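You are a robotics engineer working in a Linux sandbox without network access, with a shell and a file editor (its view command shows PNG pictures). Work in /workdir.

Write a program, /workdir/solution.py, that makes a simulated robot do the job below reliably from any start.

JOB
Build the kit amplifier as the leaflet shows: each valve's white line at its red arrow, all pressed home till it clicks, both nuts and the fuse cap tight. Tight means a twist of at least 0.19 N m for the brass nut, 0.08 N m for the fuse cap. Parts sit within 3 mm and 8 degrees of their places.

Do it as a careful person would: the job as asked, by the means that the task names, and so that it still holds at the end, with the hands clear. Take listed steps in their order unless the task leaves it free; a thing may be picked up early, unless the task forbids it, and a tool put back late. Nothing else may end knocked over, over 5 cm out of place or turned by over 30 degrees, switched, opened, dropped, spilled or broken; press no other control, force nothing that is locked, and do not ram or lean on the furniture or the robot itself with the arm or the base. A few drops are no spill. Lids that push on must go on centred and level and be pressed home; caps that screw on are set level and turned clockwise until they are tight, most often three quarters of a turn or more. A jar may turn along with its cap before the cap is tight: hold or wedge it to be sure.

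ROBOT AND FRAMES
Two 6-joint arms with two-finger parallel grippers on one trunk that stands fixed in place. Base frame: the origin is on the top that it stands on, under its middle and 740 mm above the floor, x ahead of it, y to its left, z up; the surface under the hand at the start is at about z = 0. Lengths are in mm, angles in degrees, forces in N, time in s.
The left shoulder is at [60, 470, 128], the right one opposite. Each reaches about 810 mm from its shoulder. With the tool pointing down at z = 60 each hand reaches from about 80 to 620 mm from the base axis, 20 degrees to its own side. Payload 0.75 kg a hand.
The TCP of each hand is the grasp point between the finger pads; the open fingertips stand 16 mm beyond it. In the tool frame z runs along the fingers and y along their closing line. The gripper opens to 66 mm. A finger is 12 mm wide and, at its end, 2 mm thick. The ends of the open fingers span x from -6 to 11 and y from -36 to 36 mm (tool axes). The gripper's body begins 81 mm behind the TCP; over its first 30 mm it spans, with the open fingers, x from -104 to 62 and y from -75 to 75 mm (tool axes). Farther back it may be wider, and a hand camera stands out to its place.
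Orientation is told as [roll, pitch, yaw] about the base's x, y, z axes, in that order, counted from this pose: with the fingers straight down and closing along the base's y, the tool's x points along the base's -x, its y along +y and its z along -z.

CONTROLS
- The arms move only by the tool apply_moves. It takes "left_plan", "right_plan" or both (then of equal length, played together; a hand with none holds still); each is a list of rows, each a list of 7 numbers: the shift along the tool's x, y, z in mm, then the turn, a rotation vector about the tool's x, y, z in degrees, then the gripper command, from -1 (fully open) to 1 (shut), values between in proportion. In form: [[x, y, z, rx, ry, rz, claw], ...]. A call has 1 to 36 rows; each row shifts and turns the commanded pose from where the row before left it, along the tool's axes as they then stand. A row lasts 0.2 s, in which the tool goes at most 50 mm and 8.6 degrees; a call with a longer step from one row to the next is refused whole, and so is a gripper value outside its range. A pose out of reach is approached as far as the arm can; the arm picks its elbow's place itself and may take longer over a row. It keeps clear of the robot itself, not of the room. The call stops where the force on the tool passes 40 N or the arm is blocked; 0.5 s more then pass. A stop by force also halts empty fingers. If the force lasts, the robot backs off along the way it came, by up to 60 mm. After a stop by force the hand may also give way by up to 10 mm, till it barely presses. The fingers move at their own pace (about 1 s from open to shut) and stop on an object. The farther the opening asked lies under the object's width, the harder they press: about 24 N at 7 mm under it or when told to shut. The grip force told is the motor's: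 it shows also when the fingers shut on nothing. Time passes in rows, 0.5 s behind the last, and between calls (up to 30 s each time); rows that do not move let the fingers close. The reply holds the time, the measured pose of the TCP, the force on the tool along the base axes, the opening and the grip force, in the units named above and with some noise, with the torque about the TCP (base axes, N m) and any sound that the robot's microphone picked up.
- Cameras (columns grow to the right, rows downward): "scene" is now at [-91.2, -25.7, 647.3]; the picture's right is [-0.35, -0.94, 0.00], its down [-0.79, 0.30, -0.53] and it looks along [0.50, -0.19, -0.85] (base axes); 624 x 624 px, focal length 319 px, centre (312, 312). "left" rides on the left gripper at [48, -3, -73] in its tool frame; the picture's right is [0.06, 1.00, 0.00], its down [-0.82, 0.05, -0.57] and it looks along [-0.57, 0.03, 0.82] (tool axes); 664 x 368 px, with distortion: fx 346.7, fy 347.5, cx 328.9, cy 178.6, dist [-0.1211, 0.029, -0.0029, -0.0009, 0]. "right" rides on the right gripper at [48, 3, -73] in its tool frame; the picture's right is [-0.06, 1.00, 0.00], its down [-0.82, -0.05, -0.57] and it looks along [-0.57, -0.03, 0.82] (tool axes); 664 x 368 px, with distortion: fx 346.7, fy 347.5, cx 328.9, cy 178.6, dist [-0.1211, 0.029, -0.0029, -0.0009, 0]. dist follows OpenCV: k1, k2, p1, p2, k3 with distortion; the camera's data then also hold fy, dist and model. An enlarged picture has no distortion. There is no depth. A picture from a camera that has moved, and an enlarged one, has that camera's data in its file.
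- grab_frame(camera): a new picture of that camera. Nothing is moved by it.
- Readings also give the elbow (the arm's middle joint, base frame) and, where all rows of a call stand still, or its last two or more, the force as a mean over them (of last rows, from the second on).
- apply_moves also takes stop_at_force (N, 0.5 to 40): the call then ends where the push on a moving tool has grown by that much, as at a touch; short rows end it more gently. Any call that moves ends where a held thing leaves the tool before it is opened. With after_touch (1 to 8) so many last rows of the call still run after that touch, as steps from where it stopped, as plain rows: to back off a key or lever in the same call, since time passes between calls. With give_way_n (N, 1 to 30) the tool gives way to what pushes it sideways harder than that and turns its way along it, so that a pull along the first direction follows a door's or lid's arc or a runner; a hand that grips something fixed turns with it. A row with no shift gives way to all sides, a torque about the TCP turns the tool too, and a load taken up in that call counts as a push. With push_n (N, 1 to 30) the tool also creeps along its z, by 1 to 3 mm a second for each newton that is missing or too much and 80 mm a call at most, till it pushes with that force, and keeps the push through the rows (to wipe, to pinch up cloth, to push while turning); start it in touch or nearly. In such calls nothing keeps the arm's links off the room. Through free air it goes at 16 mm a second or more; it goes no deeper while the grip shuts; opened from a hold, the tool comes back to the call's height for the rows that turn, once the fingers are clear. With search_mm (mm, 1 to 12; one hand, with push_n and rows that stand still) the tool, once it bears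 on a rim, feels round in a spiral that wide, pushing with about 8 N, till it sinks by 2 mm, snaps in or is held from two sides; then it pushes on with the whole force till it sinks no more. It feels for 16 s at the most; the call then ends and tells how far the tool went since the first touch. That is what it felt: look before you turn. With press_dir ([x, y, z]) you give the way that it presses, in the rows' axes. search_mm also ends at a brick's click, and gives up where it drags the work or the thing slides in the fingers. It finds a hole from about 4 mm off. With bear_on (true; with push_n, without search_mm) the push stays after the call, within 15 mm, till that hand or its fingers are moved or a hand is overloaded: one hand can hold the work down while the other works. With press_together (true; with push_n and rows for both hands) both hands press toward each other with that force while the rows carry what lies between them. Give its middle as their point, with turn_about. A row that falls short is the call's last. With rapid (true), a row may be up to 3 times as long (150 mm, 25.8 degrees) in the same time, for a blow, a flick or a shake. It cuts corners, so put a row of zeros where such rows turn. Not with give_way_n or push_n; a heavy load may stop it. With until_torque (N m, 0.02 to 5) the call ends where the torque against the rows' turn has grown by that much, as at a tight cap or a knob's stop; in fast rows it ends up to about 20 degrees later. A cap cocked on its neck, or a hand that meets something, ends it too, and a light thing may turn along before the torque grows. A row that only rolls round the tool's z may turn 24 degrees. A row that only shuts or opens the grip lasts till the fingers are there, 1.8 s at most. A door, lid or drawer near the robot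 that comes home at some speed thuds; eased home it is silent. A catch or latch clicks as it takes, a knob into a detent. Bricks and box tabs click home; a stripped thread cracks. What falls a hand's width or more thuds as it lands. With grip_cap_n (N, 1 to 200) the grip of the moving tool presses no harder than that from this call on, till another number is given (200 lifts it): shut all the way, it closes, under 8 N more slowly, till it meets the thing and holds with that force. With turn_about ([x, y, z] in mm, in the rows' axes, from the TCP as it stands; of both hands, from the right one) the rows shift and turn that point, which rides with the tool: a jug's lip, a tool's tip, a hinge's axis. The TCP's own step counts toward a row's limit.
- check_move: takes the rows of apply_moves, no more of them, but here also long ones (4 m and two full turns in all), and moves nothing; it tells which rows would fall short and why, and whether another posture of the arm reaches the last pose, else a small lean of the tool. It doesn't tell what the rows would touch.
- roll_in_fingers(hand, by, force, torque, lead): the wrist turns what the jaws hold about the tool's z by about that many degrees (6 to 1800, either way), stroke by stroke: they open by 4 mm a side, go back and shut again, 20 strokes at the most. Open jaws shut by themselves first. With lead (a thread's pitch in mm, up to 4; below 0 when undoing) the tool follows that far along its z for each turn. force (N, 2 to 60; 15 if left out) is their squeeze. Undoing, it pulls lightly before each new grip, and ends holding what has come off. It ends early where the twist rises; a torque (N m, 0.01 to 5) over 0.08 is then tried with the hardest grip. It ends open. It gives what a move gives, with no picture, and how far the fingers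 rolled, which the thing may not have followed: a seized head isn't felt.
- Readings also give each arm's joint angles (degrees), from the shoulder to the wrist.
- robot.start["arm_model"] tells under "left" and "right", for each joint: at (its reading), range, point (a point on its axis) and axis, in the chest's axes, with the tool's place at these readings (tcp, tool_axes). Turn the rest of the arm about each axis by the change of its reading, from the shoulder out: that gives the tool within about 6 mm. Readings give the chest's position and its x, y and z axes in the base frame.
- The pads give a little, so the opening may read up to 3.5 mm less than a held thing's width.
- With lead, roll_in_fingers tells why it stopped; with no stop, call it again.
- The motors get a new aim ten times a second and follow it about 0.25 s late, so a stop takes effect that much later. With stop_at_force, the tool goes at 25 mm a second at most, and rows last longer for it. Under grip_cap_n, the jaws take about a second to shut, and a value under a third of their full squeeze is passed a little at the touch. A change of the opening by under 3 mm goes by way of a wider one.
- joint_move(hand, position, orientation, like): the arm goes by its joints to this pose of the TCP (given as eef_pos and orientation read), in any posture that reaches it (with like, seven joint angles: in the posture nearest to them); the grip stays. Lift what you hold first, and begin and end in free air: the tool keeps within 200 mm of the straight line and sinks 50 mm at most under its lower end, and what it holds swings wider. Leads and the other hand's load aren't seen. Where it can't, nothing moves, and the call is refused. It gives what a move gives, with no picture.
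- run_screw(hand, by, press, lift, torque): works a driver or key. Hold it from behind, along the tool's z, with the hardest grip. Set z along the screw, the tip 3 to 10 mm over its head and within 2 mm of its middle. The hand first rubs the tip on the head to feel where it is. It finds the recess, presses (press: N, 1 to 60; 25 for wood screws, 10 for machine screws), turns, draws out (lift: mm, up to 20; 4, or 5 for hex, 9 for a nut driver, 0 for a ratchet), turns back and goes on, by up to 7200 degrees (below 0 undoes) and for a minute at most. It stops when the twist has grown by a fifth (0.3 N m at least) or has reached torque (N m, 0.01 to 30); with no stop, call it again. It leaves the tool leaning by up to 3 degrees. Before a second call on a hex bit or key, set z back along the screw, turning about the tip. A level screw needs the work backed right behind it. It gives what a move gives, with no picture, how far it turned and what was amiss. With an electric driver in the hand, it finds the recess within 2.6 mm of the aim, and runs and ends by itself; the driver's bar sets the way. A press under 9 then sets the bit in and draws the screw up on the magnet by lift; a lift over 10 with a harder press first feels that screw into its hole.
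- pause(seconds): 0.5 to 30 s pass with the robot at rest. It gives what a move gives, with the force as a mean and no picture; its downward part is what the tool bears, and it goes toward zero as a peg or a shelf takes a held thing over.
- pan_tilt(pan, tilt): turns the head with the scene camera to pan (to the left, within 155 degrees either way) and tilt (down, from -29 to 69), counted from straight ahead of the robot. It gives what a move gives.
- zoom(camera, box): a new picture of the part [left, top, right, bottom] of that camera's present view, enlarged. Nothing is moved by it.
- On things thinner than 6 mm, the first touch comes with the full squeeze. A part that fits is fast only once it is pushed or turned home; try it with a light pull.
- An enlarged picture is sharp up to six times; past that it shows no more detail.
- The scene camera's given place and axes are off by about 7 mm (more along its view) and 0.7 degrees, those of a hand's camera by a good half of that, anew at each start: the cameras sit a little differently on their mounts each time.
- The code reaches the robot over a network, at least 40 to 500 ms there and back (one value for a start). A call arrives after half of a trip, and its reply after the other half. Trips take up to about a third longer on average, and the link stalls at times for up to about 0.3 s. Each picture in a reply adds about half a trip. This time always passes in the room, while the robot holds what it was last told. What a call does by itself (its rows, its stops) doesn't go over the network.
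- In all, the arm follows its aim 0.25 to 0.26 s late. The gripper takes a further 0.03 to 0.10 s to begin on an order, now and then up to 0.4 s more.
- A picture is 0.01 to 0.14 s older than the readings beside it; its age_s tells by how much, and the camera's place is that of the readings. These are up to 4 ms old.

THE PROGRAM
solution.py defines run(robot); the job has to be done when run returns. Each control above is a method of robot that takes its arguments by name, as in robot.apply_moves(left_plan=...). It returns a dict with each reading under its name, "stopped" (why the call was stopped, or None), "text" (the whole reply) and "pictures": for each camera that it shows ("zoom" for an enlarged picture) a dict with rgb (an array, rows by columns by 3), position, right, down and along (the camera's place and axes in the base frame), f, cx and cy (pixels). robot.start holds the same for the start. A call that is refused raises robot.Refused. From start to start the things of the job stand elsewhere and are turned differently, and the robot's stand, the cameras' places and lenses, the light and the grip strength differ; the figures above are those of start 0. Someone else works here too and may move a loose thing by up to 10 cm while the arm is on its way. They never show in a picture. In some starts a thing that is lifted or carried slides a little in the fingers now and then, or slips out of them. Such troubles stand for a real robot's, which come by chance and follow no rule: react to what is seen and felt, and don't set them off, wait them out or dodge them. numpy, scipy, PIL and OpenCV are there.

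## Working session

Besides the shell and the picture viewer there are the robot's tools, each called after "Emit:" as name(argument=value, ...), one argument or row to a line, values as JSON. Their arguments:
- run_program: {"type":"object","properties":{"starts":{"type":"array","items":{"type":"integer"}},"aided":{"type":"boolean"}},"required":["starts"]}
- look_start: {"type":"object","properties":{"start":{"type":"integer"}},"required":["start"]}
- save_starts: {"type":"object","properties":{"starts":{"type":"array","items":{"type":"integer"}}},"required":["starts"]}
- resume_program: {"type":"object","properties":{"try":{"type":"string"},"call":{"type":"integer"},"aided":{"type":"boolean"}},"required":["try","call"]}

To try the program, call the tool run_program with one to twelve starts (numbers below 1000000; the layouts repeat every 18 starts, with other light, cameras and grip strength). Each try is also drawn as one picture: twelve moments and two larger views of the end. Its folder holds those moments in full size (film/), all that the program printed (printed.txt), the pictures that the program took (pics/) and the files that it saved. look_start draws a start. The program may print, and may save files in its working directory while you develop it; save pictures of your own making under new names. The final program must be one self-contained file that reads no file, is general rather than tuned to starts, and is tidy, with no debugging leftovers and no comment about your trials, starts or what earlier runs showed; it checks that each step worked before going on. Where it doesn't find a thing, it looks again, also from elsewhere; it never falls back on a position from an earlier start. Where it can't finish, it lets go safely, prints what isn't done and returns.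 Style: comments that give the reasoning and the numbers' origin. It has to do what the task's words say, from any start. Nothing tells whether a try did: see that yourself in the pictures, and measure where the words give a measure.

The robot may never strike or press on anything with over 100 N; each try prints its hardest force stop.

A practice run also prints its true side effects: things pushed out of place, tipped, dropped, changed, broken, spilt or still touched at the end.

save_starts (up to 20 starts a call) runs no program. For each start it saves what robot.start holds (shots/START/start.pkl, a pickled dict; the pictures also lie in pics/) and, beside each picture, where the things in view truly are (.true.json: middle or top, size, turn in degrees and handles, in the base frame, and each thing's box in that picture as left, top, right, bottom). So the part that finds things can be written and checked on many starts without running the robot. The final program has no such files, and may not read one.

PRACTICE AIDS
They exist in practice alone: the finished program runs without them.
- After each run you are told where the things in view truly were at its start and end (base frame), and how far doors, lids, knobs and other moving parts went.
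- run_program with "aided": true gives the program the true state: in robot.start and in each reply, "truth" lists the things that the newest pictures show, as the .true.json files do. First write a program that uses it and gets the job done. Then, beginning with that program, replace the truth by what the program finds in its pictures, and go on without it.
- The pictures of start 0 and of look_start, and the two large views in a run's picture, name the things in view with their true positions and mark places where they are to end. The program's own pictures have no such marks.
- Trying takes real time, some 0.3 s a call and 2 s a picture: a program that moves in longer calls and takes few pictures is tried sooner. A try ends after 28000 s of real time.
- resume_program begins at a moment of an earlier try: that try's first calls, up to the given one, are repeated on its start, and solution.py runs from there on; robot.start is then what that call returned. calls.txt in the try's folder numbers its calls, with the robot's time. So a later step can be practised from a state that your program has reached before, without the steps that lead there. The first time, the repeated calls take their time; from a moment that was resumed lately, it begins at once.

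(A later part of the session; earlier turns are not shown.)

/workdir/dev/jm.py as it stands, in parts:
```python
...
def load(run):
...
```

View /workdir/start0/pics/000_scene.png

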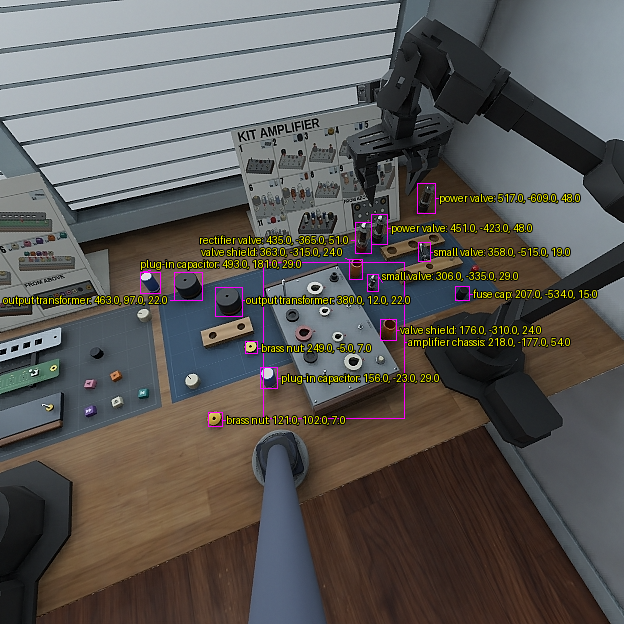

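```bash
cd /workdir; grep -v "^   settle\|truth pre" runs/009_start10/printed.txt | cut -c1-330 | head -120
```

```text
see scene 0.93 599 [-10.3    9.96   6.63   0.73   0.53   0.45]
see left 0.83 532 [19.13 -3.46  0.76  0.22 -2.69 -0.07]
see left 0.88 360 [ 1.59  2.43  1.1   0.4  -0.11 -0.04]
see left 0.86 474 [ 3.1   2.91  1.78  0.32 -0.11  0.02]
see left 0.85 383 [ 0.5  -0.95 -0.05  0.09 -0.07 -0.04]
see left 0.86 509 [ 0.41 -0.47  0.06 -0.06 -0.1  -0.01]
see right 0.81 495 [ 5.17 -2.44 -5.62 -2.24 -0.47 -3.32]
see right 0.81 474 [-2.94 -1.86  1.34  0.03  0.19 -0.05]
see right 0.90 446 [-1.52  0.95  0.01 -0.08  0.02 -0.02]
see right 0.85 415 [ 0.12 -0.22 -0.52 -0.2   0.07  0.  ]
see right 0.82 523 [-0.06  0.04  0.22  0.03  0.05  0.02]
chassis [284.97 -73.94  -0.1    0.    -0.01 -98.45]
[[ 0.44  0.5  -0.35  0.87  2.22 -0.01  0.56  5.06 -4.24  0.14  0.25  0.17 -0.15  0.14  0.26]
 [ 1.24 -0.24  0.15 -2.16 -1.1  -2.    2.04 -0.72 -4.52 -0.26  0.12 -0.03  0.21 -0.08  0.03]]
[('output transformer', (370.0, 245.0, 22.0)), ('output transformer', (298.0, 392.0, 22.0)), ('brass nut', (113.0, 119.0, 7.0)), ('brass nut', (4.0, 167.0, 7.0)), ('plug-in capacitor', (203.0, 267.0, 29.0)), ('plug-in capacitor', (509.0, 138.0, 29.0)), ('rectifier valve', (345.0, -355.0, 57.0)), ('small valve', (260.0, -289.0, 3
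PART output transformer (-113.85, 58.5) left 20.0 reach 532
   grip t 71.1 [-0.66 -0.43 -0.67 -0.06 -0.19 -0.14] F [0.13, -0.08, 0.0] [0.13, -0.1, 0.07] w 55.5 33.3
   truth held [-0.58 -0.31 -0.31] yaw -0.1 tilt 0 [24.0, 69.0] [52.0, 52.0, 44.0] {}
   lifted t 73.0  F [1.5, -1.2, -5.6] [-0.01, 0.04, -0.03] w 55.5 33.1
   hover t 97.0 [-2.09  0.04 63.39 -0.16  0.27 -0.12] F [3.5, -5.0, -3.7] [-0.09, -0.04, -0.06] w 52.7 32.5
   truth hover [ 4.28  3.22 -1.25] yaw -8.4 tilt 0 [112.0, 156.0] [52.0, 52.0, 44.0] {}
   [57 apply_moves] the left tool went since the first touch: [4.2, -3.3, -58.3] | stopped in row 2 (left hand): it sank and bears again, or is held from two sides; the commanded pose is now the measured one
   search t 104.8 [-6.1  -3.92  1.06 -0.3  -0.27 -0.15] F [1.03, -1.06, 2.16] [0.22, 0.33, 0.0] w 52.5 31.5
   truth in [-1.14 -0.32  0.11] yaw -10.6 tilt 0 [50.0, 94.0] [52.0, 52.0, 44.0] {}
   open t 107.1 [-7.28 -4.31  3.53 -0.32 -0.05 -0.15] F [-2.66, 3.83, -3.23] [0.09, -0.02, 0.02] w 64.2 0.2
   truth done [-1.14 -0.32  0.11] yaw -10.6 tilt 0 [50.0, 94.0] [52.0, 52.0, 44.0] {}
RELAY output transformer left 16.5 [130.  -0.   0.]
   grip t 126.5 [-1.12  0.71 -0.09 -0.16 -0.19 -0.14] F [0.9, 0.06, -0.25] [-0.03, -0.07, 0.0] w 51.5 32.7
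   truth held [-1.42 -0.01 -0.12] yaw -0.3 tilt 1 [27.0, 71.0] [52.0, 52.0, 44.0] {}
   lifted t 128.4  F [-0.8, 0.5, -5.9] [-0.06, -0.11, -0.03] w 51.5 33.1
   stand t 136.9 [-0.42 -1.4   1.54 -0.29  0.08  0.11] F [-0.5, -0.9, 1.1] [-0.02, 0.09, -0.03] w 51.5 32.9
   truth stood [2.52 5.54 0.  ] yaw 0.0 tilt 0 [0.0, 44.0] [52.0, 52.0, 44.0] {}
PART output transformer (113.85, 58.5) right 17.4 reach 383
   grip t 162.3 [ 1.66  0.29  0.7  -0.02  0.11  0.03] F [-0.2, -2.75, -0.26] [-0.07, -0.12, -0.06] w 55.3 33.2
   truth held [ 0.42 -0.55  0.47] yaw -0.0 tilt 1 [22.0, 67.0] [52.0, 52.0, 44.0] {}
   lifted t 164.2  F [0.0, 0.0, -5.6] [0.11, 0.01, 0.0] w 55.3 33.2
   hover t 176.4 [-0.36 -1.1  60.67 -0.34  0.03  0.01] F [0.9, 1.3, -4.2] [-0.06, 0.06, 0.02] w 55.2 32.4
   truth hover [-1.35 -2.89 -0.61] yaw -0.6 tilt 0 [109.0, 154.0] [52.0, 52.0, 44.0] {}
   [103 apply_moves] the right tool went since the first touch: [0.8, 2.3, -58.0] | stopped in row 2 (right hand): it sank and bears again, or is held from two sides; the commanded pose is now the measured one
   search t 183.8 [ 0.09  3.75  1.29  1.12 -0.37  0.04] F [0.55, 0.33, 2.19] [-0.14, 0.02, -0.01] w 55.2 33.0
   truth in [-1.47  0.6   0.09] yaw -0.6 tilt 0 [50.0, 94.0] [52.0, 52.0, 44.0] {}
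   open t 186.2 [-0.07  3.3   1.48  1.02 -0.34  0.04] F [-3.02, -3.17, -2.03] [0.1, -0.08, -0.01] w 64.3 0.0
   truth done [-1.47  0.6   0.09] yaw -0.6 tilt 0 [50.0, 94.0] [52.0, 52.0, 44.0] {}
PART brass nut (-113.85, 58.5) left 13.2 reach 532
   grip t 205.2 [ 0.07 -0.12 -0.47  0.03  0.   -0.27] F [0.0, -0.65, -0.02] [-0.02, -0.08, 0.03] w 24.6 32.9
   truth held [-4.92  0.14 -0.53] yaw 0.0 tilt 1 [28.0, 42.0] [24.0, 24.0, 13.0] {}
   lifted t 207.2  F [0.6, -0.9, -2.5] [-0.01, -0.05, 0.05] w 24.6 33.0
   hover t 231.2 [-0.63 -0.33 19.06 -0.08  0.03  0.1 ] F [-3.8, 4.8, -2.8] [-0.06, -0.01, 0.07] w 23.2 33.2
   truth hover [ 1.08  6.35 -0.45] yaw -11.7 tilt 0 [113.0, 126.0] [24.0, 24.0, 13.0] {}
   [133 apply_moves] the left tool went since the first touch: [2.7, -4.3, -5.8] | stopped in row 2 (left hand): it sank and bears again, or is held from two sides; the commanded pose is now the measured one
   search t 236.9 [ 1.86  7.95  8.37  2.18 -0.36 -0.15] F [0.37, -0.2, 7.45] [0.07, 0.01, 0.03] w 23.2 32.9
   truth in [ 3.44 13.52  8.6 ] yaw -12.6 tilt 8 [101.0, 117.0] [24.0, 24.0, 13.0] {}
   [135 roll_in_fingers] fingers rolled: 150.0 | strokes: 2 | stopped: the grip shut on nothing
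   roll t 257.7 [  -0.78   -4.74   -1.37    0.      1.75 -172.98] F [-0.77, 1.17, 0.34] [0.07, 0.06, 0.05] w 5.4 19.6
   truth rolled [  2.21 -21.93   0.61] yaw 121.4 tilt 0 [94.0, 107.0] [24.0, 24.0, 13.0] {}
   [137 roll_in_fingers] fingers rolled: 15.0 | strokes: 3 | stopped: the arm has no room for the strokes
   roll t 299.5 [   1.05   -2.52   -2.09    1.56    1.93 -109.19] F [3.37, -5.93, 0.09] [0.0, 0.05, -0.04] w 5.2 32.7
   truth rolled [  9.95 -41.33 -43.39] yaw -85.6 tilt 180 [50.0, 63.0] [24.0, 24.0, 13.0] {}
   [139 roll_in_fingers] fingers rolled: 53.0 | strokes: 4 | stopped: the arm has no room for the strokes
   roll t 326.7 [  -1.13   -5.31   -0.89   -1.25    1.65 -178.23] F [1.0, 0.1, 0.2] [-0.28, 0.18, 0.06] w 5.2 20.4
   truth rolled [  9.95 -41.33 -43.39] yaw -85.6 tilt 180 [50.0, 63.0] [24.0, 24.0, 13.0] {}
   open t 329.2 [  -0.96   -4.08    2.21   -1.36    1.84 -178.21] F [-3.6, 5.93, -3.45] [-0.09, -0.03, -0.02] w 36.5 0.1
   truth done [  9.95 -41.33 -43.39] yaw -85.6 tilt 180 [50.0, 63.0] [24.0, 24.0, 13.0] {}
RELAY brass nut left 13.2 [130.   0.   0.]
   grip t 352.7 [ 0.4  -0.59 -0.37  0.03  0.24  0.16] F [0.45, 3.31, -0.08] [-0.01, 0.06, -0.01] w 22.4 32.9
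   truth held [ 0.87 -3.   -0.62] yaw -0.2 tilt 1 [29.0, 42.0] [24.0, 24.0, 13.0] {}
   lifted t 354.6  F [-0.3, -3.3, -1.3] [0.07, -0.05, 0.01] w 22.4 32.8
   stand t 364.7 [ 0.03 -0.39  0.3  -0.18  0.38  0.18] F [-0.6, 2.9, 0.1] [-0.02, -0.06, -0.01] w 22.4 32.9
   truth stood [-4.  -4.   0.5] yaw 0.0 tilt 0 [0.0, 13.0] [24.0, 24.0, 13.0] {}
PART brass nut (113.85, 58.5) right 13.2 reach 383
   grip t 383.6 [-1.13  0.2  -0.64 -0.05 -0.17 -0.19] F [-0.28, -0.69, -0.09] [-0.17, -0.02, -0.03] w 23.0 33.2
   truth held [-0.7  -0.19 -0.72] yaw -1.1 tilt 0 [30.0, 43.0] [24.0, 24.0, 13.0] {}
   lifted t 385.6  F [1.1, 3.5, -1.1] [0.07, -0.02, 0.05] w 23.0 33.1
   hover t 396.6 [-0.19  0.41 17.62  0.21  0.13  0.29] F [-2.0, -0.8, -0.9] [0.09, -0.03, 0.03] w 23.0 32.9
   truth hover [-3.21  0.89 -2.04] yaw -0.8 tilt 0 [109.0, 122.0] [24.0, 24.0, 13.0] {}
   [180 apply_moves] the right tool went since the first touch: [0.0, 0.2, -1.4]
   search t 415.3 [ 3.52  0.87  7.32 -0.29 -1.07  0.31] F [0.35, -1.74, 9.52] [-0.01, -0.24, -0.06] w 23.0 33.3
   truth in [0.2  1.57 5.59] yaw -0.6 tilt 0 [100.0, 113.0] [24.0, 24.0, 13.0] {}
   [182 roll_in_fingers] fingers rolled: 251.0 | strokes: 5
   roll t 482.9 [   0.48    2.57   -0.23    1.66    1.73 -112.41] F [2.7, 2.39, 0.69] [-0.04, -0.07, 0.08] w 65.6 0.0
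   truth rolled [0.2  1.57 5.59] yaw 112.4 tilt 0 [99.0, 112.0] [24.0, 24.0, 13.0] {}
   [184 roll_in_fingers] fingers rolled: 360.0 | strokes: 6
   roll t 550.0 [   2.74    0.48   -0.6     2.65    1.31 -144.47] F [0.62, 0.28, 1.83] [-0.05, 0.05, -0.03] w 65.9 0.0
   truth rolled [0.2  1.57 4.59] yaw 78.4 tilt 0 [98.0, 111.0] [24.0, 24.0, 13.0] {}
   [186 roll_in_fingers] fingers rolled: 360.0 | strokes: 6
   roll t 603.8 [   2.3     1.82   -1.88    2.17    2.04 -148.08] F [2.24, 1.66, 0.58] [-0.03, 0.09, 0.03] w 56.8 0.0
   truth rolled [0.2  1.57 3.59] yaw 61.4 tilt 0 [97.0, 110.0] [24.0, 24.0, 13.0] {}
   open t 606.1 [   2.47    1.79   -1.77    2.21    1.91 -148.08] F [-1.51, -0.8, -0.76] [-0.03, 0.04, -0.05] w 35.7 0.0
   truth done [0.2  1.57 3.59] yaw 61.4 tilt 0 [97.0, 110.0] [24.0, 24.0, 13.0] {}
RELAY plug-in capacitor left 20.0 [130.   0.   0.]
   grip t 623.0 [-0.28 -1.07 -0.12  0.08 -0.06  0.23] F [0.71, -1.31, 0.07] [0.11, -0.01, 0.01] w 26.6 33.2
   truth held [-3.41  1.35  0.46] yaw -0.1 tilt 2 [28.0, 87.0] [28.0, 28.0, 58.0] {}
   lifted t 624.9  F [0.1, -1.4, -1.3] [0.07, -0.05, -0.01] w 26.6 32.9
   stand t 649.6 [-0.27  0.44  0.8   0.36 -0.17 -0.1 ] F [0.3, -2.4, 0.0] [0.09, -0.07, -0.07] w 26.6 32.9
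   truth stood [-2.87 -2.96  0.  ] yaw 0.0 tilt 0 [0.0, 58.0] [28.0, 28.0, 58.0] {}
PART plug-in capacitor (-53.4, 62.6) right 13.1 reach 529
   grip t 674.7 [ 1.54  0.27  1.08  0.1   0.22 -0.12] F [-0.16, -1.11, -0.13] [0.11, 0.03, -0.02] w 26.6 32.7
   truth held [0.39 0.93 0.08] yaw -0.0 tilt 0 [29.0, 87.0] [28.0, 28.0, 58.0] {}
   lifted t 676.7  F [0.0, -1.6, -1.5] [0.1, -0.05, 0.01] w 26.6 32.9
   hover t 685.5 [ 0.32 -0.08 12.4   0.11  0.07  0.08] F [-1.2, -0.9, -1.9] [0.09, -0.05, 0.06] w 26.7 33.5
   truth hover [ 0.96  3.05 -1.31] yaw -3.6 tilt 2 [61.0, 120.0] [28.0, 28.0, 58.0] {}
   [234 apply_moves] the right tool went since the first touch: [1.4, 1.5, -4.9] | heard: snap | stopped in row 2 (right hand): it sank and bears again, or is held from two sides; the commanded pose is now the measured one
   search t 692.8 [-2.91 -6.14  2.82 -3.13  1.48  0.14] F [0.72, 1.5, 9.16] [0.09, -0.07, -0.05] w 26.7 32.9
   truth in [-1.07 -1.48  2.1 ] yaw -3.6 tilt 4 [50.0, 111.0] [28.0, 28.0, 58.0] {}
   open t 695.3 [-2.6  -5.31  3.5  -2.91  1.46  0.22] F [-4.72, -5.92, -3.45] [0.11, -0.05, 0.0] w 40.4 0.0
   truth done [-1.07 -1.48  2.1 ] yaw -3.6 tilt 4 [50.0, 111.0] [28.0, 28.0, 58.0] {}
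RELAY plug-in capacitor left -6.1 [130.   0.   0.]
   grip t 718.6 [ 0.97 -0.42 -1.26  0.22  0.25 -0.04] F [2.45, -2.05, 0.76] [0.0, 0.14, 0.03] w 25.8 32.7
   truth held [ 2.69 -1.48  0.09] yaw 0.0 tilt 1 [28.0, 86.0] [28.0, 28.0, 58.0] {}
   lifted t 720.5  F [2.2, -1.9, -0.5] [0.04, -0.04, 0.05] w 25.8 33.1
   stand t 738.1 [ 0.22 -0.1   1.63  0.24  0.03  0.04] F [-0.2, 1.8, 2.8] [0.1, -0.06, -0.03] w 25.8 33.3
   truth stood [-1.6   3.23  0.  ] yaw 0.0 tilt 0 [0.0, 58.0] [28.0, 28.0, 58.0] {}
PART plug-in capacitor (53.4, 62.6) right 14.9 reach 435
   grip t 759.0 [-0.07 -1.   -0.17  0.11 -0.17 -0.05] F [-0.31, -2.52, -0.39] [0.09, 0.03, 0.04] w 26.4 32.5
   truth held [1.05 1.03 0.48] yaw 0.1 tilt 0 [29.0, 87.0] [28.0, 28.0, 58.0] {}
   lifted t 761.0  F [-0.5, 3.2, -1.1] [-0.06, -0.09, -0.03] w 26.4 33.1
   hover t 768.5 [ 0.23  0.   12.51 -0.16 -0.08  0.14] F [1.1, 1.0, -0.9] [-0.07, -0.04, -0.11] w 26.4 32.8
   truth hover [ 2.38  3.38 -0.42] yaw 0.3 tilt 0 [62.0, 120.0] [28.0, 28.0, 58.0] {}
   [279 apply_moves] the right tool went since the first touch: [0.4, 0.7, -5.7] | heard: snap | stopped in row 2 (right hand): it sank and bears again, or is held from two sides; the commanded pose is now the measured one
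   search t 773.7 [-1.76 -4.77  1.56 -1.79  0.9   0.29] F [-0.33, -0.66, 9.58] [0.17, -0.05, 0.0] w 26.4 32.9
```

```bash
cd /workdir; grep -v "^   settle\|truth pre\|lifted t\|truth held\|RELAY\|stand t\|stood" runs/009_start10/printed.txt | cut -c1-250 | sed -n '95,200p'
```

```text
   truth hover [0.35 0.58 0.94] yaw 0.4 tilt 1 [66.0, 168.0] [37.0, 37.0, 102.0] {}
   [306 apply_moves] the right tool went since the first touch: [-1.5, -1.1, -11.1] | heard: snap | stopped in row 2 (right hand): it sank and bears again, or is held from two sides; the commanded pose is now the measured one
   search t 827.6 [-4.34  0.66 -0.47  1.21  3.73  0.44] F [0.86, 1.91, 8.98] [0.07, 0.14, 0.0] w 34.9 32.9
   truth in [-0.1  -0.97  1.1 ] yaw 1.4 tilt 0 [51.0, 153.0] [37.0, 37.0, 102.0] {}
   open t 829.9 [-4.11  1.13 -0.46  1.33  3.65  0.44] F [-1.23, -1.75, -1.39] [0.09, -0.02, 0.01] w 48.6 0.1
   truth done [-0.25  0.02  1.1 ] yaw 1.4 tilt 0 [51.0, 153.0] [37.0, 37.0, 102.0] {}
PART small valve (-35.3, -8.0) right 20.0 reach 486
   grip t 841.2 [-0.52 -0.46  0.45  0.15 -0.14  0.06] F [-0.27, -0.99, 0.61] [-0.02, 0.08, 0.06] w 19.6 33.2
   hover t 865.9 [-0.27 -0.06 11.13 -0.09  0.01  0.18] F [0.1, -0.2, -1.0] [0.02, 0.04, 0.03] w 19.5 32.9
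   truth hover [0.32 0.79 1.48] yaw -0.7 tilt 1 [62.0, 120.0] [21.0, 21.0, 57.0] {}
   [329 apply_moves] the right tool went since the first touch: [-2.4, -2.5, -7.4] | heard: snap | stopped in row 2 (right hand): it sank and bears again, or is held from two sides; the commanded pose is now the measured one
   search t 874.4 [-1.2  -0.57 -0.52  0.74  2.33  0.22] F [0.65, 0.61, 9.0] [-0.32, 0.19, -0.01] w 19.5 32.8
   truth in [ 0.2  -0.21  1.61] yaw -0.6 tilt 1 [51.0, 108.0] [21.0, 21.0, 57.0] {}
   open t 876.7 [-1.31 -1.21 -0.44  0.6   2.33  0.32] F [-0.58, -0.7, -0.65] [0.08, -0.09, -0.01] w 33.5 0.0
   truth done [0.05 0.78 1.61] yaw -0.6 tilt 0 [51.0, 108.0] [21.0, 21.0, 57.0] {}
PART small valve (35.3, -8.0) right 20.0 reach 420
   grip t 888.0 [-0.25  0.5   0.64  0.1   0.16  0.01] F [0.49, 1.01, -0.2] [0.01, -0.07, 0.01] w 19.8 33.2
   hover t 896.2 [-0.14  0.27 11.55 -0.08  0.09 -0.04] F [-0.7, 0.0, -0.7] [-0.08, 0.05, 0.06] w 19.8 32.8
   truth hover [-0.74  0.72  0.05] yaw 1.5 tilt 2 [61.0, 119.0] [21.0, 21.0, 57.0] {}
   [347 apply_moves] the right tool went since the first touch: [-2.3, -2.6, -7.3] | heard: snap | stopped in row 2 (right hand): it sank and bears again, or is held from two sides; the commanded pose is now the measured one
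   search t 905.2 [-0.57  0.37  0.64  0.96  1.3  -0.43] F [0.51, -0.19, 9.53] [0.11, -0.09, -0.02] w 19.7 33.4
   truth in [-0.68  0.04  1.6 ] yaw 1.4 tilt 0 [51.0, 108.0] [21.0, 21.0, 57.0] {}
   open t 907.5 [-0.83  0.61  0.65  1.05  1.32 -0.33] F [0.02, 0.58, -0.51] [0.03, -0.07, -0.03] w 33.6 0.0
   truth done [-0.68  0.04  1.6 ] yaw 1.4 tilt 0 [51.0, 108.0] [21.0, 21.0, 57.0] {}
PART valve shield (-35.3, -8.0) right 10.3 reach 486
   grip t 919.2 [-0.04 -0.1   0.32 -0.09 -0.04 -0.18] F [-1.53, 0.6, -0.03] [-0.02, 0.03, 0.08] w 26.0 33.3
   hover t 946.9 [-0.46 -0.   62.43 -0.05 -0.11  0.16] F [-3.2, -6.7, -2.1] [0.07, -0.06, 0.0] w 26.0 33.2
   truth hover [-1.5   3.69  0.68] yaw 0.3 tilt 0 [113.0, 161.0] [27.0, 27.0, 48.0] {}
   [373 apply_moves] the right tool went since the first touch: [-0.7, -2.2, -52.4] | heard: pop | stopped in row 2 (right hand): it sank and bears again, or is held from two sides; the commanded pose is now the measured one
   search t 956.8 [-0.17  0.55  0.33  1.96  0.82  0.19] F [1.08, 0.9, 6.31] [0.07, -0.09, -0.05] w 26.0 33.2
   truth in [-1.02  1.71  1.11] yaw 0.4 tilt 6 [49.0, 101.0] [27.0, 27.0, 48.0] {}
   open t 959.1 [0.02 1.4  0.65 2.1  0.78 0.19] F [-0.56, -1.29, -0.27] [-0.05, 0.1, 0.02] w 39.4 0.0
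   truth done [0.59 0.52 1.11] yaw 0.4 tilt 0 [51.0, 99.0] [27.0, 27.0, 48.0] {}
Traceback (most recent call last):
  File "solution.py", line 972, in experiment
  File "solution.py", line 915, in pick
    travel(a,lifted(T,max(45,part.h-part.grip+36)) if a.solve(lifted(T,max(45,part.h-part.grip+36))) is not None else lifted(T,45)); b.look(a.name,tag='pre'); t=tell(part,part.pose,'pre')
    ~~~~~~^^^^^^^^^^^^^^^^^^^^^^^^^^^^^^^^^^^^^^^^^^^^^^^^^^^^^^^^^^^^^^^^^^^^^^^^^^^^^^^^^^^^^^^^^^^^^^^^^^^^^^^^^^^^^^^^^^^^^^^^^
  File "solution.py", line 883, in travel
    a.sync(); a.follow(a.sweep(*route(a,goal,solids(part),pts)))
                                ~~~~~^^^^^^^^^^^^^^^^^^^^^^^^^
  File "solution.py", line 747, in route
    raise Trouble("out of reach")
<run_path>.Trouble: out of reach
PART power valve (-100.7, -12.0) right 20.0 reach 547
   grip t 982.9 [ 1.59  1.8   2.05 -0.29  0.26 -0.18] F [-1.58, -0.58, -0.66] [0.1, -0.08, 0.03] w 27.8 32.9
   hover t 1008.2 [-2.06  0.13 17.36  0.04  0.43 -0.04] F [4.0, 8.2, 1.6] [-0.08, 0.06, -0.03] w 27.9 32.9
   truth hover [0.69 2.91 1.26] yaw 0.5 tilt 2 [67.0, 164.0] [32.0, 32.0, 95.0] {}
   [405 apply_moves] the right tool went since the first touch: [-1.1, -1.4, -1.6] | heard: snap | stopped in row 2 (right hand): it sank and bears again, or is held from two sides; the commanded pose is now the measured one
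   search t 1012.6 [-0.49 -0.96 -0.93  0.41  0.95  0.14] F [1.08, 2.68, 9.47] [-0.09, 0.0, -0.04] w 27.8 33.1
   truth in [0.27 1.17 1.61] yaw 0.4 tilt 0 [51.0, 146.0] [32.0, 32.0, 95.0] {}
   open t 1015.4 [-1.85 -0.7  -0.82  0.46  1.14  0.14] F [1.67, 4.45, 0.51] [-0.08, 0.03, 0.06] w 44.0 0.0
   truth done [0.27 1.17 1.61] yaw 0.4 tilt 0 [51.0, 146.0] [32.0, 32.0, 95.0] {}
PART power valve (100.7, -12.0) right 20.0 reach 358
   grip t 1031.9 [ 0.05 -0.9   0.19 -0.05 -0.05  0.16] F [2.05, 0.28, -0.23] [0.03, 0.04, 0.0] w 27.8 32.8
   hover t 1047.5 [-0.29 -0.02 15.    0.16 -0.1   0.13] F [-1.6, -1.3, -1.0] [0.04, -0.01, -0.01] w 27.8 33.3
   truth hover [ 2.62  0.18 -0.41] yaw 0.3 tilt 1 [64.0, 159.0] [32.0, 32.0, 95.0] {}
   [428 apply_moves] the right tool went since the first touch: [-1.6, 0.0, -10.3] | heard: snap | stopped in row 2 (right hand): it sank and bears again, or is held from two sides; the commanded pose is now the measured one
   search t 1056.2 [-5.9   0.01  1.54  0.58  2.37  0.49] F [0.53, 1.11, 9.38] [-0.2, 0.03, -0.04] w 27.8 33.4
   truth in [-0.72 -0.41  1.59] yaw 0.4 tilt 0 [51.0, 146.0] [32.0, 32.0, 95.0] {}
   open t 1058.5 [-5.88  0.24  1.58  0.8   2.32  0.39] F [0.68, -0.51, -1.26] [0.06, -0.01, 0.05] w 44.0 0.1
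   truth done [-0.72 -0.41  1.59] yaw 0.4 tilt 0 [51.0, 146.0] [32.0, 32.0, 95.0] {}
PART fuse (116.0, -67.5) right 12.8 reach 324
   grip t 1074.2 [ 0.28  0.53  0.44 -0.15  0.17  0.34] F [1.83, 1.0, -0.82] [-0.06, -0.01, -0.03] w 5.2 32.4
   hover t 1094.0 [-0.14  0.18 23.6   0.07  0.07 -0.27] F [0.8, -1.1, -0.8] [0.03, -0.01, 0.03] w 5.1 32.8
   truth hover [-2.41  1.98  0.5 ] yaw -1.3 tilt 0 [74.0, 106.0] [6.0, 6.0, 32.0] {}
   [451 apply_moves] the right tool went since the first touch: [-5.9, -2.9, -14.9] | stopped in row 2 (right hand): it sank and bears again, or is held from two sides; the commanded pose is now the measured one
   search t 1107.2 [-0.41 -3.99  3.03  0.91  0.27 -0.8 ] F [1.49, -0.43, 9.29] [-0.02, 0.0, 0.01] w 4.4 33.0
   truth in [-2.87 -0.83  4.1 ] yaw 1.4 tilt 2 [54.0, 86.0] [6.0, 6.0, 32.0] {}
   open t 1109.5 [ 0.5  -4.49  3.22  0.85  0.05 -0.8 ] F [-1.57, -2.69, -1.55] [0.07, 0.0, -0.07] w 18.2 0.0
   truth done [-1.88 -0.95  4.1 ] yaw 1.4 tilt 0 [54.0, 86.0] [6.0, 6.0, 32.0] {}
Traceback (most recent call last):
  File "solution.py", line 972, in experiment
  File "solution.py", line 915, in pick
    travel(a,lifted(T,max(45,part.h-part.grip+36)) if a.solve(lifted(T,max(45,part.h-part.grip+36))) is not None else lifted(T,45)); b.look(a.name,tag='pre'); t=tell(part,part.pose,'pre')
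    ~~~~~~^^^^^^^^^^^^^^^^^^^^^^^^^^^^^^^^^^^^^^^^^^^^^^^^^^^^^^^^^^^^^^^^^^^^^^^^^^^^^^^^^^^^^^^^^^^^^^^^^^^^^^^^^^^^^^^^^^^^^^^^^
  File "solution.py", line 883, in travel
    a.sync(); a.follow(a.sweep(*route(a,goal,solids(part),pts)))
                                ~~~~~^^^^^^^^^^^^^^^^^^^^^^^^^
  File "solution.py", line 747, in route
    raise Trouble("out of reach")
<run_path>.Trouble: out of reach
NO jewel
PART pointer knob (-29.1, -65.2) left 14.7 reach 532
   grip t 1131.5 [ 0.75 -0.18 -0.26 -0.14  0.24 -0.02] F [-0.14, -0.23, -0.35] [-0.04, -0.06, 0.04] w 26.7 33.3
   hover t 1161.3 [ 1.56  0.37 18.51  0.12 -0.28 -0.13] F [1.3, -6.0, -0.2] [-0.08, -0.11, 0.08] w 26.7 33.5
   [483 apply_moves] the left tool went since the first touch: [-6.4, 5.0, -11.9] | heard: snap | stopped in row 2 (left hand): it sank and bears again, or is held from two sides; the commanded pose is now the measured one
   search t 1178.6 [-0.06 -5.53  2.    1.8  -1.58  0.75] F [1.42, -0.69, 10.09] [0.18, -0.02, -0.01] w 26.7 32.8
   open t 1180.9 [-1.23 -4.44  2.04  2.13 -1.29  0.64] F [-0.11, 0.46, -2.73] [-0.08, 0.0, -0.03] w 40.0 0.1
   grip t 1195.4 [-0.57  0.68 -0.07 -0.23 -0.33  0.35] F [1.03, -1.19, 0.46] [0.01, 0.09, -0.01] w 26.8 32.9
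PART pointer knob (29.1, -65.2) right 13.9 reach 408
MOVED
   grip t 1236.0 [-0.08 -0.95 -0.21  0.18 -0.06 -0.04] F [0.58, 1.26, 1.08] [-0.1, 0.05, 0.02] w 27.0 33.1
   [518 apply_moves] heard: pop
   hover t 1243.3 [-0.02  0.1  18.32  0.16  0.12  0.06] F [-0.7, -0.2, -1.4] [0.01, -0.05, -0.02] w 27.0 33.6
   [525 apply_moves] the right tool went since the first touch: [-0.6, -3.4, -11.1] | heard: snap | stopped in row 2 (right hand): it sank and bears again, or is held from two sides; the commanded pose is now the measured one
   search t 1252.3 [ 1.11  0.36  1.72  0.5   1.19 -0.22] F [0.14, -0.39, 9.32] [0.01, 0.0, 0.06] w 27.0 33.6
   open t 1254.6 [ 2.41  1.77  1.7   0.43  0.98 -0.33] F [-2.69, -4.0, -0.92] [0.12, -0.02, 0.01] w 39.7 0.2
real 1975.6607613563538 sim 1263.4
__________________________________________________________________________________________________________________________________________________________________________________________________________________________________________________________
```

```bash
cd /workdir; python3 - <<'E'
import pickle
L=pickle.load(open('runs/009_start10/calls.pkl','rb'))
for c in L:
    if c['n'] in (57,234): print(c['name'],c['kw'],'\n',c['r'],'\n')
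ks=set()
for s in (9,10,13,14):
    for c in pickle.load(open('runs/009_start%d/calls.pkl'%s,'rb')):
        ks|=set(c['r'])
        if c['r'].get('stopped'): ks.add('STOP:'+c['r']['stopped'][:200].split('):')[-1])
print(ks)
E
```

```text
apply_moves {'left_plan': [[0, 0, 0, 0, 0, 0, 1.0], [0, 0, 0, 0, 0, 0, 1.0]], 'push_n': 10, 'search_mm': 5} 
 {'stopped': 'stopped in row 2 (left hand): it sank and bears again, or is held from two sides; the commanded pose is now the measured one', 'text': "t: 104.8\nleft_eef_pos: [362.4, 13.8, 87.5]\nleft_orientation: [-0.5, -2.4, -53.8]\nleft_wrist_force: [5.6, -6.9, 6.1]\nleft_mean force: [1.03, -1.06, 2.16]\nleft_moment: [0.22, 0.33, 0.0]\nleft_width: 52.5\nleft_gripper_force: 31.5\nleft_joint angles: [56.3, 40.7, 0.0, 55.1, 0.4, 82.0, 2.4]\nleft_elbow: [194.5, 271.6, 317.6]\nright_eef_pos: [296.1, -467.9, 281.6]\nright_orientation: [2.1, 1.2, -2.8]\nright_wrist_force: [-0.2, -0.4, -0.2]\nright_mean force: [0.29, -0.06, 0.08]\nright_moment: [-0.02, -0.01, -0.05]\nright_width: 65.9\nright_gripper_force: 0.2\nright_joint angles: [-1.3, -21.6, 0.0, 101.6, 2.1, 101.2, 1.8]\nright_elbow: [4.9, -470.3, 429.8]\nleft joints allow a turn about the tool's z of: [170.0, -170.0]\nthe left tool went since the first touch: [4.2, -3.3, -58.3]\nchest position: [0.1, -0.2, 128.0]\nchest axes: [[1.0, 0.0, 0.0001], [0.0, 1.0, 0.0], [-0.0001, 0.0, 1.0]]\nhead pan, tilt: [0.1, 60.0]\nstopped in row 2 (left hand): it sank and bears again, or is held from two sides; the commanded pose is now the measured one", 't': 104.8, 'left_eef_pos': [362.4, 13.8, 87.5], 'left_orientation': [-0.5, -2.4, -53.8], 'left_wrist_force': [5.6, -6.9, 6.1], 'left_mean force': [1.03, -1.06, 2.16], 'left_moment': [0.22, 0.33, 0.0], 'left_width': 52.5, 'left_gripper_force': 31.5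, 'left_joint angles': [56.3, 40.7, 0.0, 55.1, 0.4, 82.0, 2.4], 'left_elbow': [194.5, 271.6, 317.6], 'right_eef_pos': [296.1, -467.9, 281.6], 'right_orientation': [2.1, 1.2, -2.8], 'right_wrist_force': [-0.2, -0.4, -0.2], 'right_mean force': [0.29, -0.06, 0.08], 'right_moment': [-0.02, -0.01, -0.05], 'right_width': 65.9, 'right_gripper_force': 0.2, 'right_joint angles': [-1.3, -21.6, 0.0, 101.6, 2.1, 101.2, 1.8], 'right_elbow': [4.9, -470.3, 429.8], "left joints allow a turn about the tool's z of": [170.0, -170.0], 'the left tool went since the first touch': [4.2, -3.3, -58.3], 'chest position': [0.1, -0.2, 128.0], 'chest axes': [[1.0, 0.0, 0.0001], [0.0, 1.0, 0.0], [-0.0001, 0.0, 1.0]], 'head pan, tilt': [0.1, 60.0], 'stopped in row 2 (left hand)': 'it sank and bears again, or is held from two sides; the commanded pose is now the measured one'} 

apply_moves {'right_plan': [[0, 0, 0, 0, 0, 0, 1.0], [0, 0, 0, 0, 0, 0, 1.0]], 'push_n': 22, 'search_mm': 5} 
 {'stopped': 'stopped in row 2 (right hand): it sank and bears again, or is held from two sides; the commanded pose is now the measured one', 'text': "t: 692.8\nleft_eef_pos: [305.5, 463.2, 279.8]\nleft_orientation: [-0.7, -2.3, -0.7]\nleft_wrist_force: [-0.2, 0.6, 0.4]\nleft_mean force: [-0.06, -0.14, 0.08]\nleft_moment: [0.01, -0.04, -0.03]\nleft_width: 66.1\nleft_gripper_force: 0.0\nleft_joint angles: [1.0, -22.2, 0.0, 102.4, 0.7, 97.5, 0.4]\nleft_elbow: [1.2, 472.0, 426.3]\nright_eef_pos: [357.4, -33.2, 98.2]\nright_orientation: [2.3, -2.0, 48.2]\nright_wrist_force: [-1.6, -2.0, 0.6]\nright_mean force: [0.72, 1.5, 9.16]\nright_moment: [0.09, -0.07, -0.05]\nright_width: 26.7\nright_gripper_force: 32.9\nright_joint angles: [55.0, 35.6, 0.0, 62.0, 2.0, 80.1, 6.4]\nright_elbow: [190.3, -287.9, 339.0]\nright joints allow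 a turn about the tool's z of: [160.0, -180.0]\nthe right tool went since the first touch: [1.4, 1.5, -4.9]\nchest position: [0.1, -0.2, 128.0]\nchest axes: [[1.0, 0.0, 0.0], [0.0, 1.0, 0.0], [0.0, 0.0, 1.0]]\nhead pan, tilt: [0.1, 60.0]\nheard: snap\nstopped in row 2 (right hand): it sank and bears again, or is held from two sides; the commanded pose is now the measured one", 't': 692.8, 'left_eef_pos': [305.5, 463.2, 279.8], 'left_orientation': [-0.7, -2.3, -0.7], 'left_wrist_force': [-0.2, 0.6, 0.4], 'left_mean force': [-0.06, -0.14, 0.08], 'left_moment': [0.01, -0.04, -0.03], 'left_width': 66.1, 'left_gripper_force': 0.0, 'left_joint angles': [1.0, -22.2, 0.0, 102.4, 0.7, 97.5, 0.4], 'left_elbow': [1.2, 472.0, 426.3], 'right_eef_pos': [357.4, -33.2, 98.2], 'right_orientation': [2.3, -2.0, 48.2], 'right_wrist_force': [-1.6, -2.0, 0.6], 'right_mean force': [0.72, 1.5, 9.16], 'right_moment': [0.09, -0.07, -0.05], 'right_width': 26.7, 'right_gripper_force': 32.9, 'right_joint angles': [55.0, 35.6, 0.0, 62.0, 2.0, 80.1, 6.4], 'right_elbow': [190.3, -287.9, 339.0], "right joints allow a turn about the tool's z of": [160.0, -180.0], 'the right tool went since the first touch': [1.4, 1.5, -4.9], 'chest position': [0.1, -0.2, 128.0], 'chest axes': [[1.0, 0.0, 0.0], [0.0, 1.0, 0.0], [0.0, 0.0, 1.0]], 'head pan, tilt': [0.1, 60.0], 'heard': 'snap', 'stopped in row 2 (right hand)': 'it sank and bears again, or is held from two sides; the commanded pose is now the measured one'} 

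{'left_moment', 'right_eef_pos', 'right_gripper_force', '4.56 times; it has an f, cx and cy of its own', '11.69 times; it has an f, cx and cy of its own', 'right_moment', 'STOP:the arm has no room for the strokes', '8.42 times; it has an f, cx and cy of its own', '8.40 times; it has an f, cx and cy of its own', 'the left tool went since the first touch', 'left_mean force', 'stopped in row 21 (right hand)', '12.00 times; it has an f, cx and cy of its own', 'right_joint angles', 'right_wrist_force', 'stopped in row 6 (right hand)', 'stopped in row 7 (right hand)', '4.59 times; it has an f, cx and cy of its own', 'STOP: it sank and bears again, or is held from two sides; the commanded pose is now the measured one', 'head pan, tilt', '9.65 times; it has an f, cx and cy of its own', 'stopped in row 8 (right hand)', 'stopped in row 3 (left hand)', 'left_joint angles', '8.81 times; it has an f, cx and cy of its own', 'left_elbow', '11.89 times; it has an f, cx and cy of its own', '9.62 times; it has an f, cx and cy of its own', 'text', '9.40 times; it has an f, cx and cy of its own', "right joints allow a turn about the tool's z of", 'stopped in row 12 (left hand)', '8.85 times; it has an f, cx and cy of its own', 'stopped in row 10 (right hand)', 'fingers rolled', 'chest position', 'right_orientation', 'stopped in row 14 (right hand)', 'the right tool went since the first touch', 'taken', 't', '4.07 times; it has an f, cx and cy of its own', 'left hand out of reach, approached as far as the arm can', 'left_gripper_force', '9.90 times; it has an f, cx and cy of its own', '11.66 times; it has an f, cx and cy of its own', 'stopped', '11.91 times; it has an f, cx and cy of its own', 'STOP: the arm was blocked; the commanded pose is now the measured one', 'stopped in row 2 (right hand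)', 'stopped in row 7 (left hand)', "STOP: the force on the tool changed by as much as was asked; the commanded pose now lies on the row's line, as far along as the tool got", 'stopped in row 5 (right hand)', '11.86 times; it has an f, cx and cy of its own', 'right_elbow', 'left_width', "left joints allow a turn about the tool's z of", 'chest axes', 'stopped in row 3 (right hand)', '4.48 times; it has an f, cx and cy of its own', 'the right upper arm leant on something, up to 26 N', '3.76 times; it has an f, cx and cy of its own', 'stopped in row 18 (right hand)', 'strokes', 'stopped in row 8 (left hand)', 'right_width', 'right_mean force', 'stopped in row 19 (right hand)', '9.95 times; it has an f, cx and cy of its own', '4.26 times; it has an f, cx and cy of its own', 'stops so far', 'STOP:the twist at the wrist rose to the torque asked for', 'left_orientation', 'STOP:the grip shut on nothing', 'left_eef_pos', '4.43 times; it has an f, cx and cy of its own', '11.82 times; it has an f, cx and cy of its own', 'heard', 'left_wrist_force', 'stopped in row 2 (left hand)'}
```

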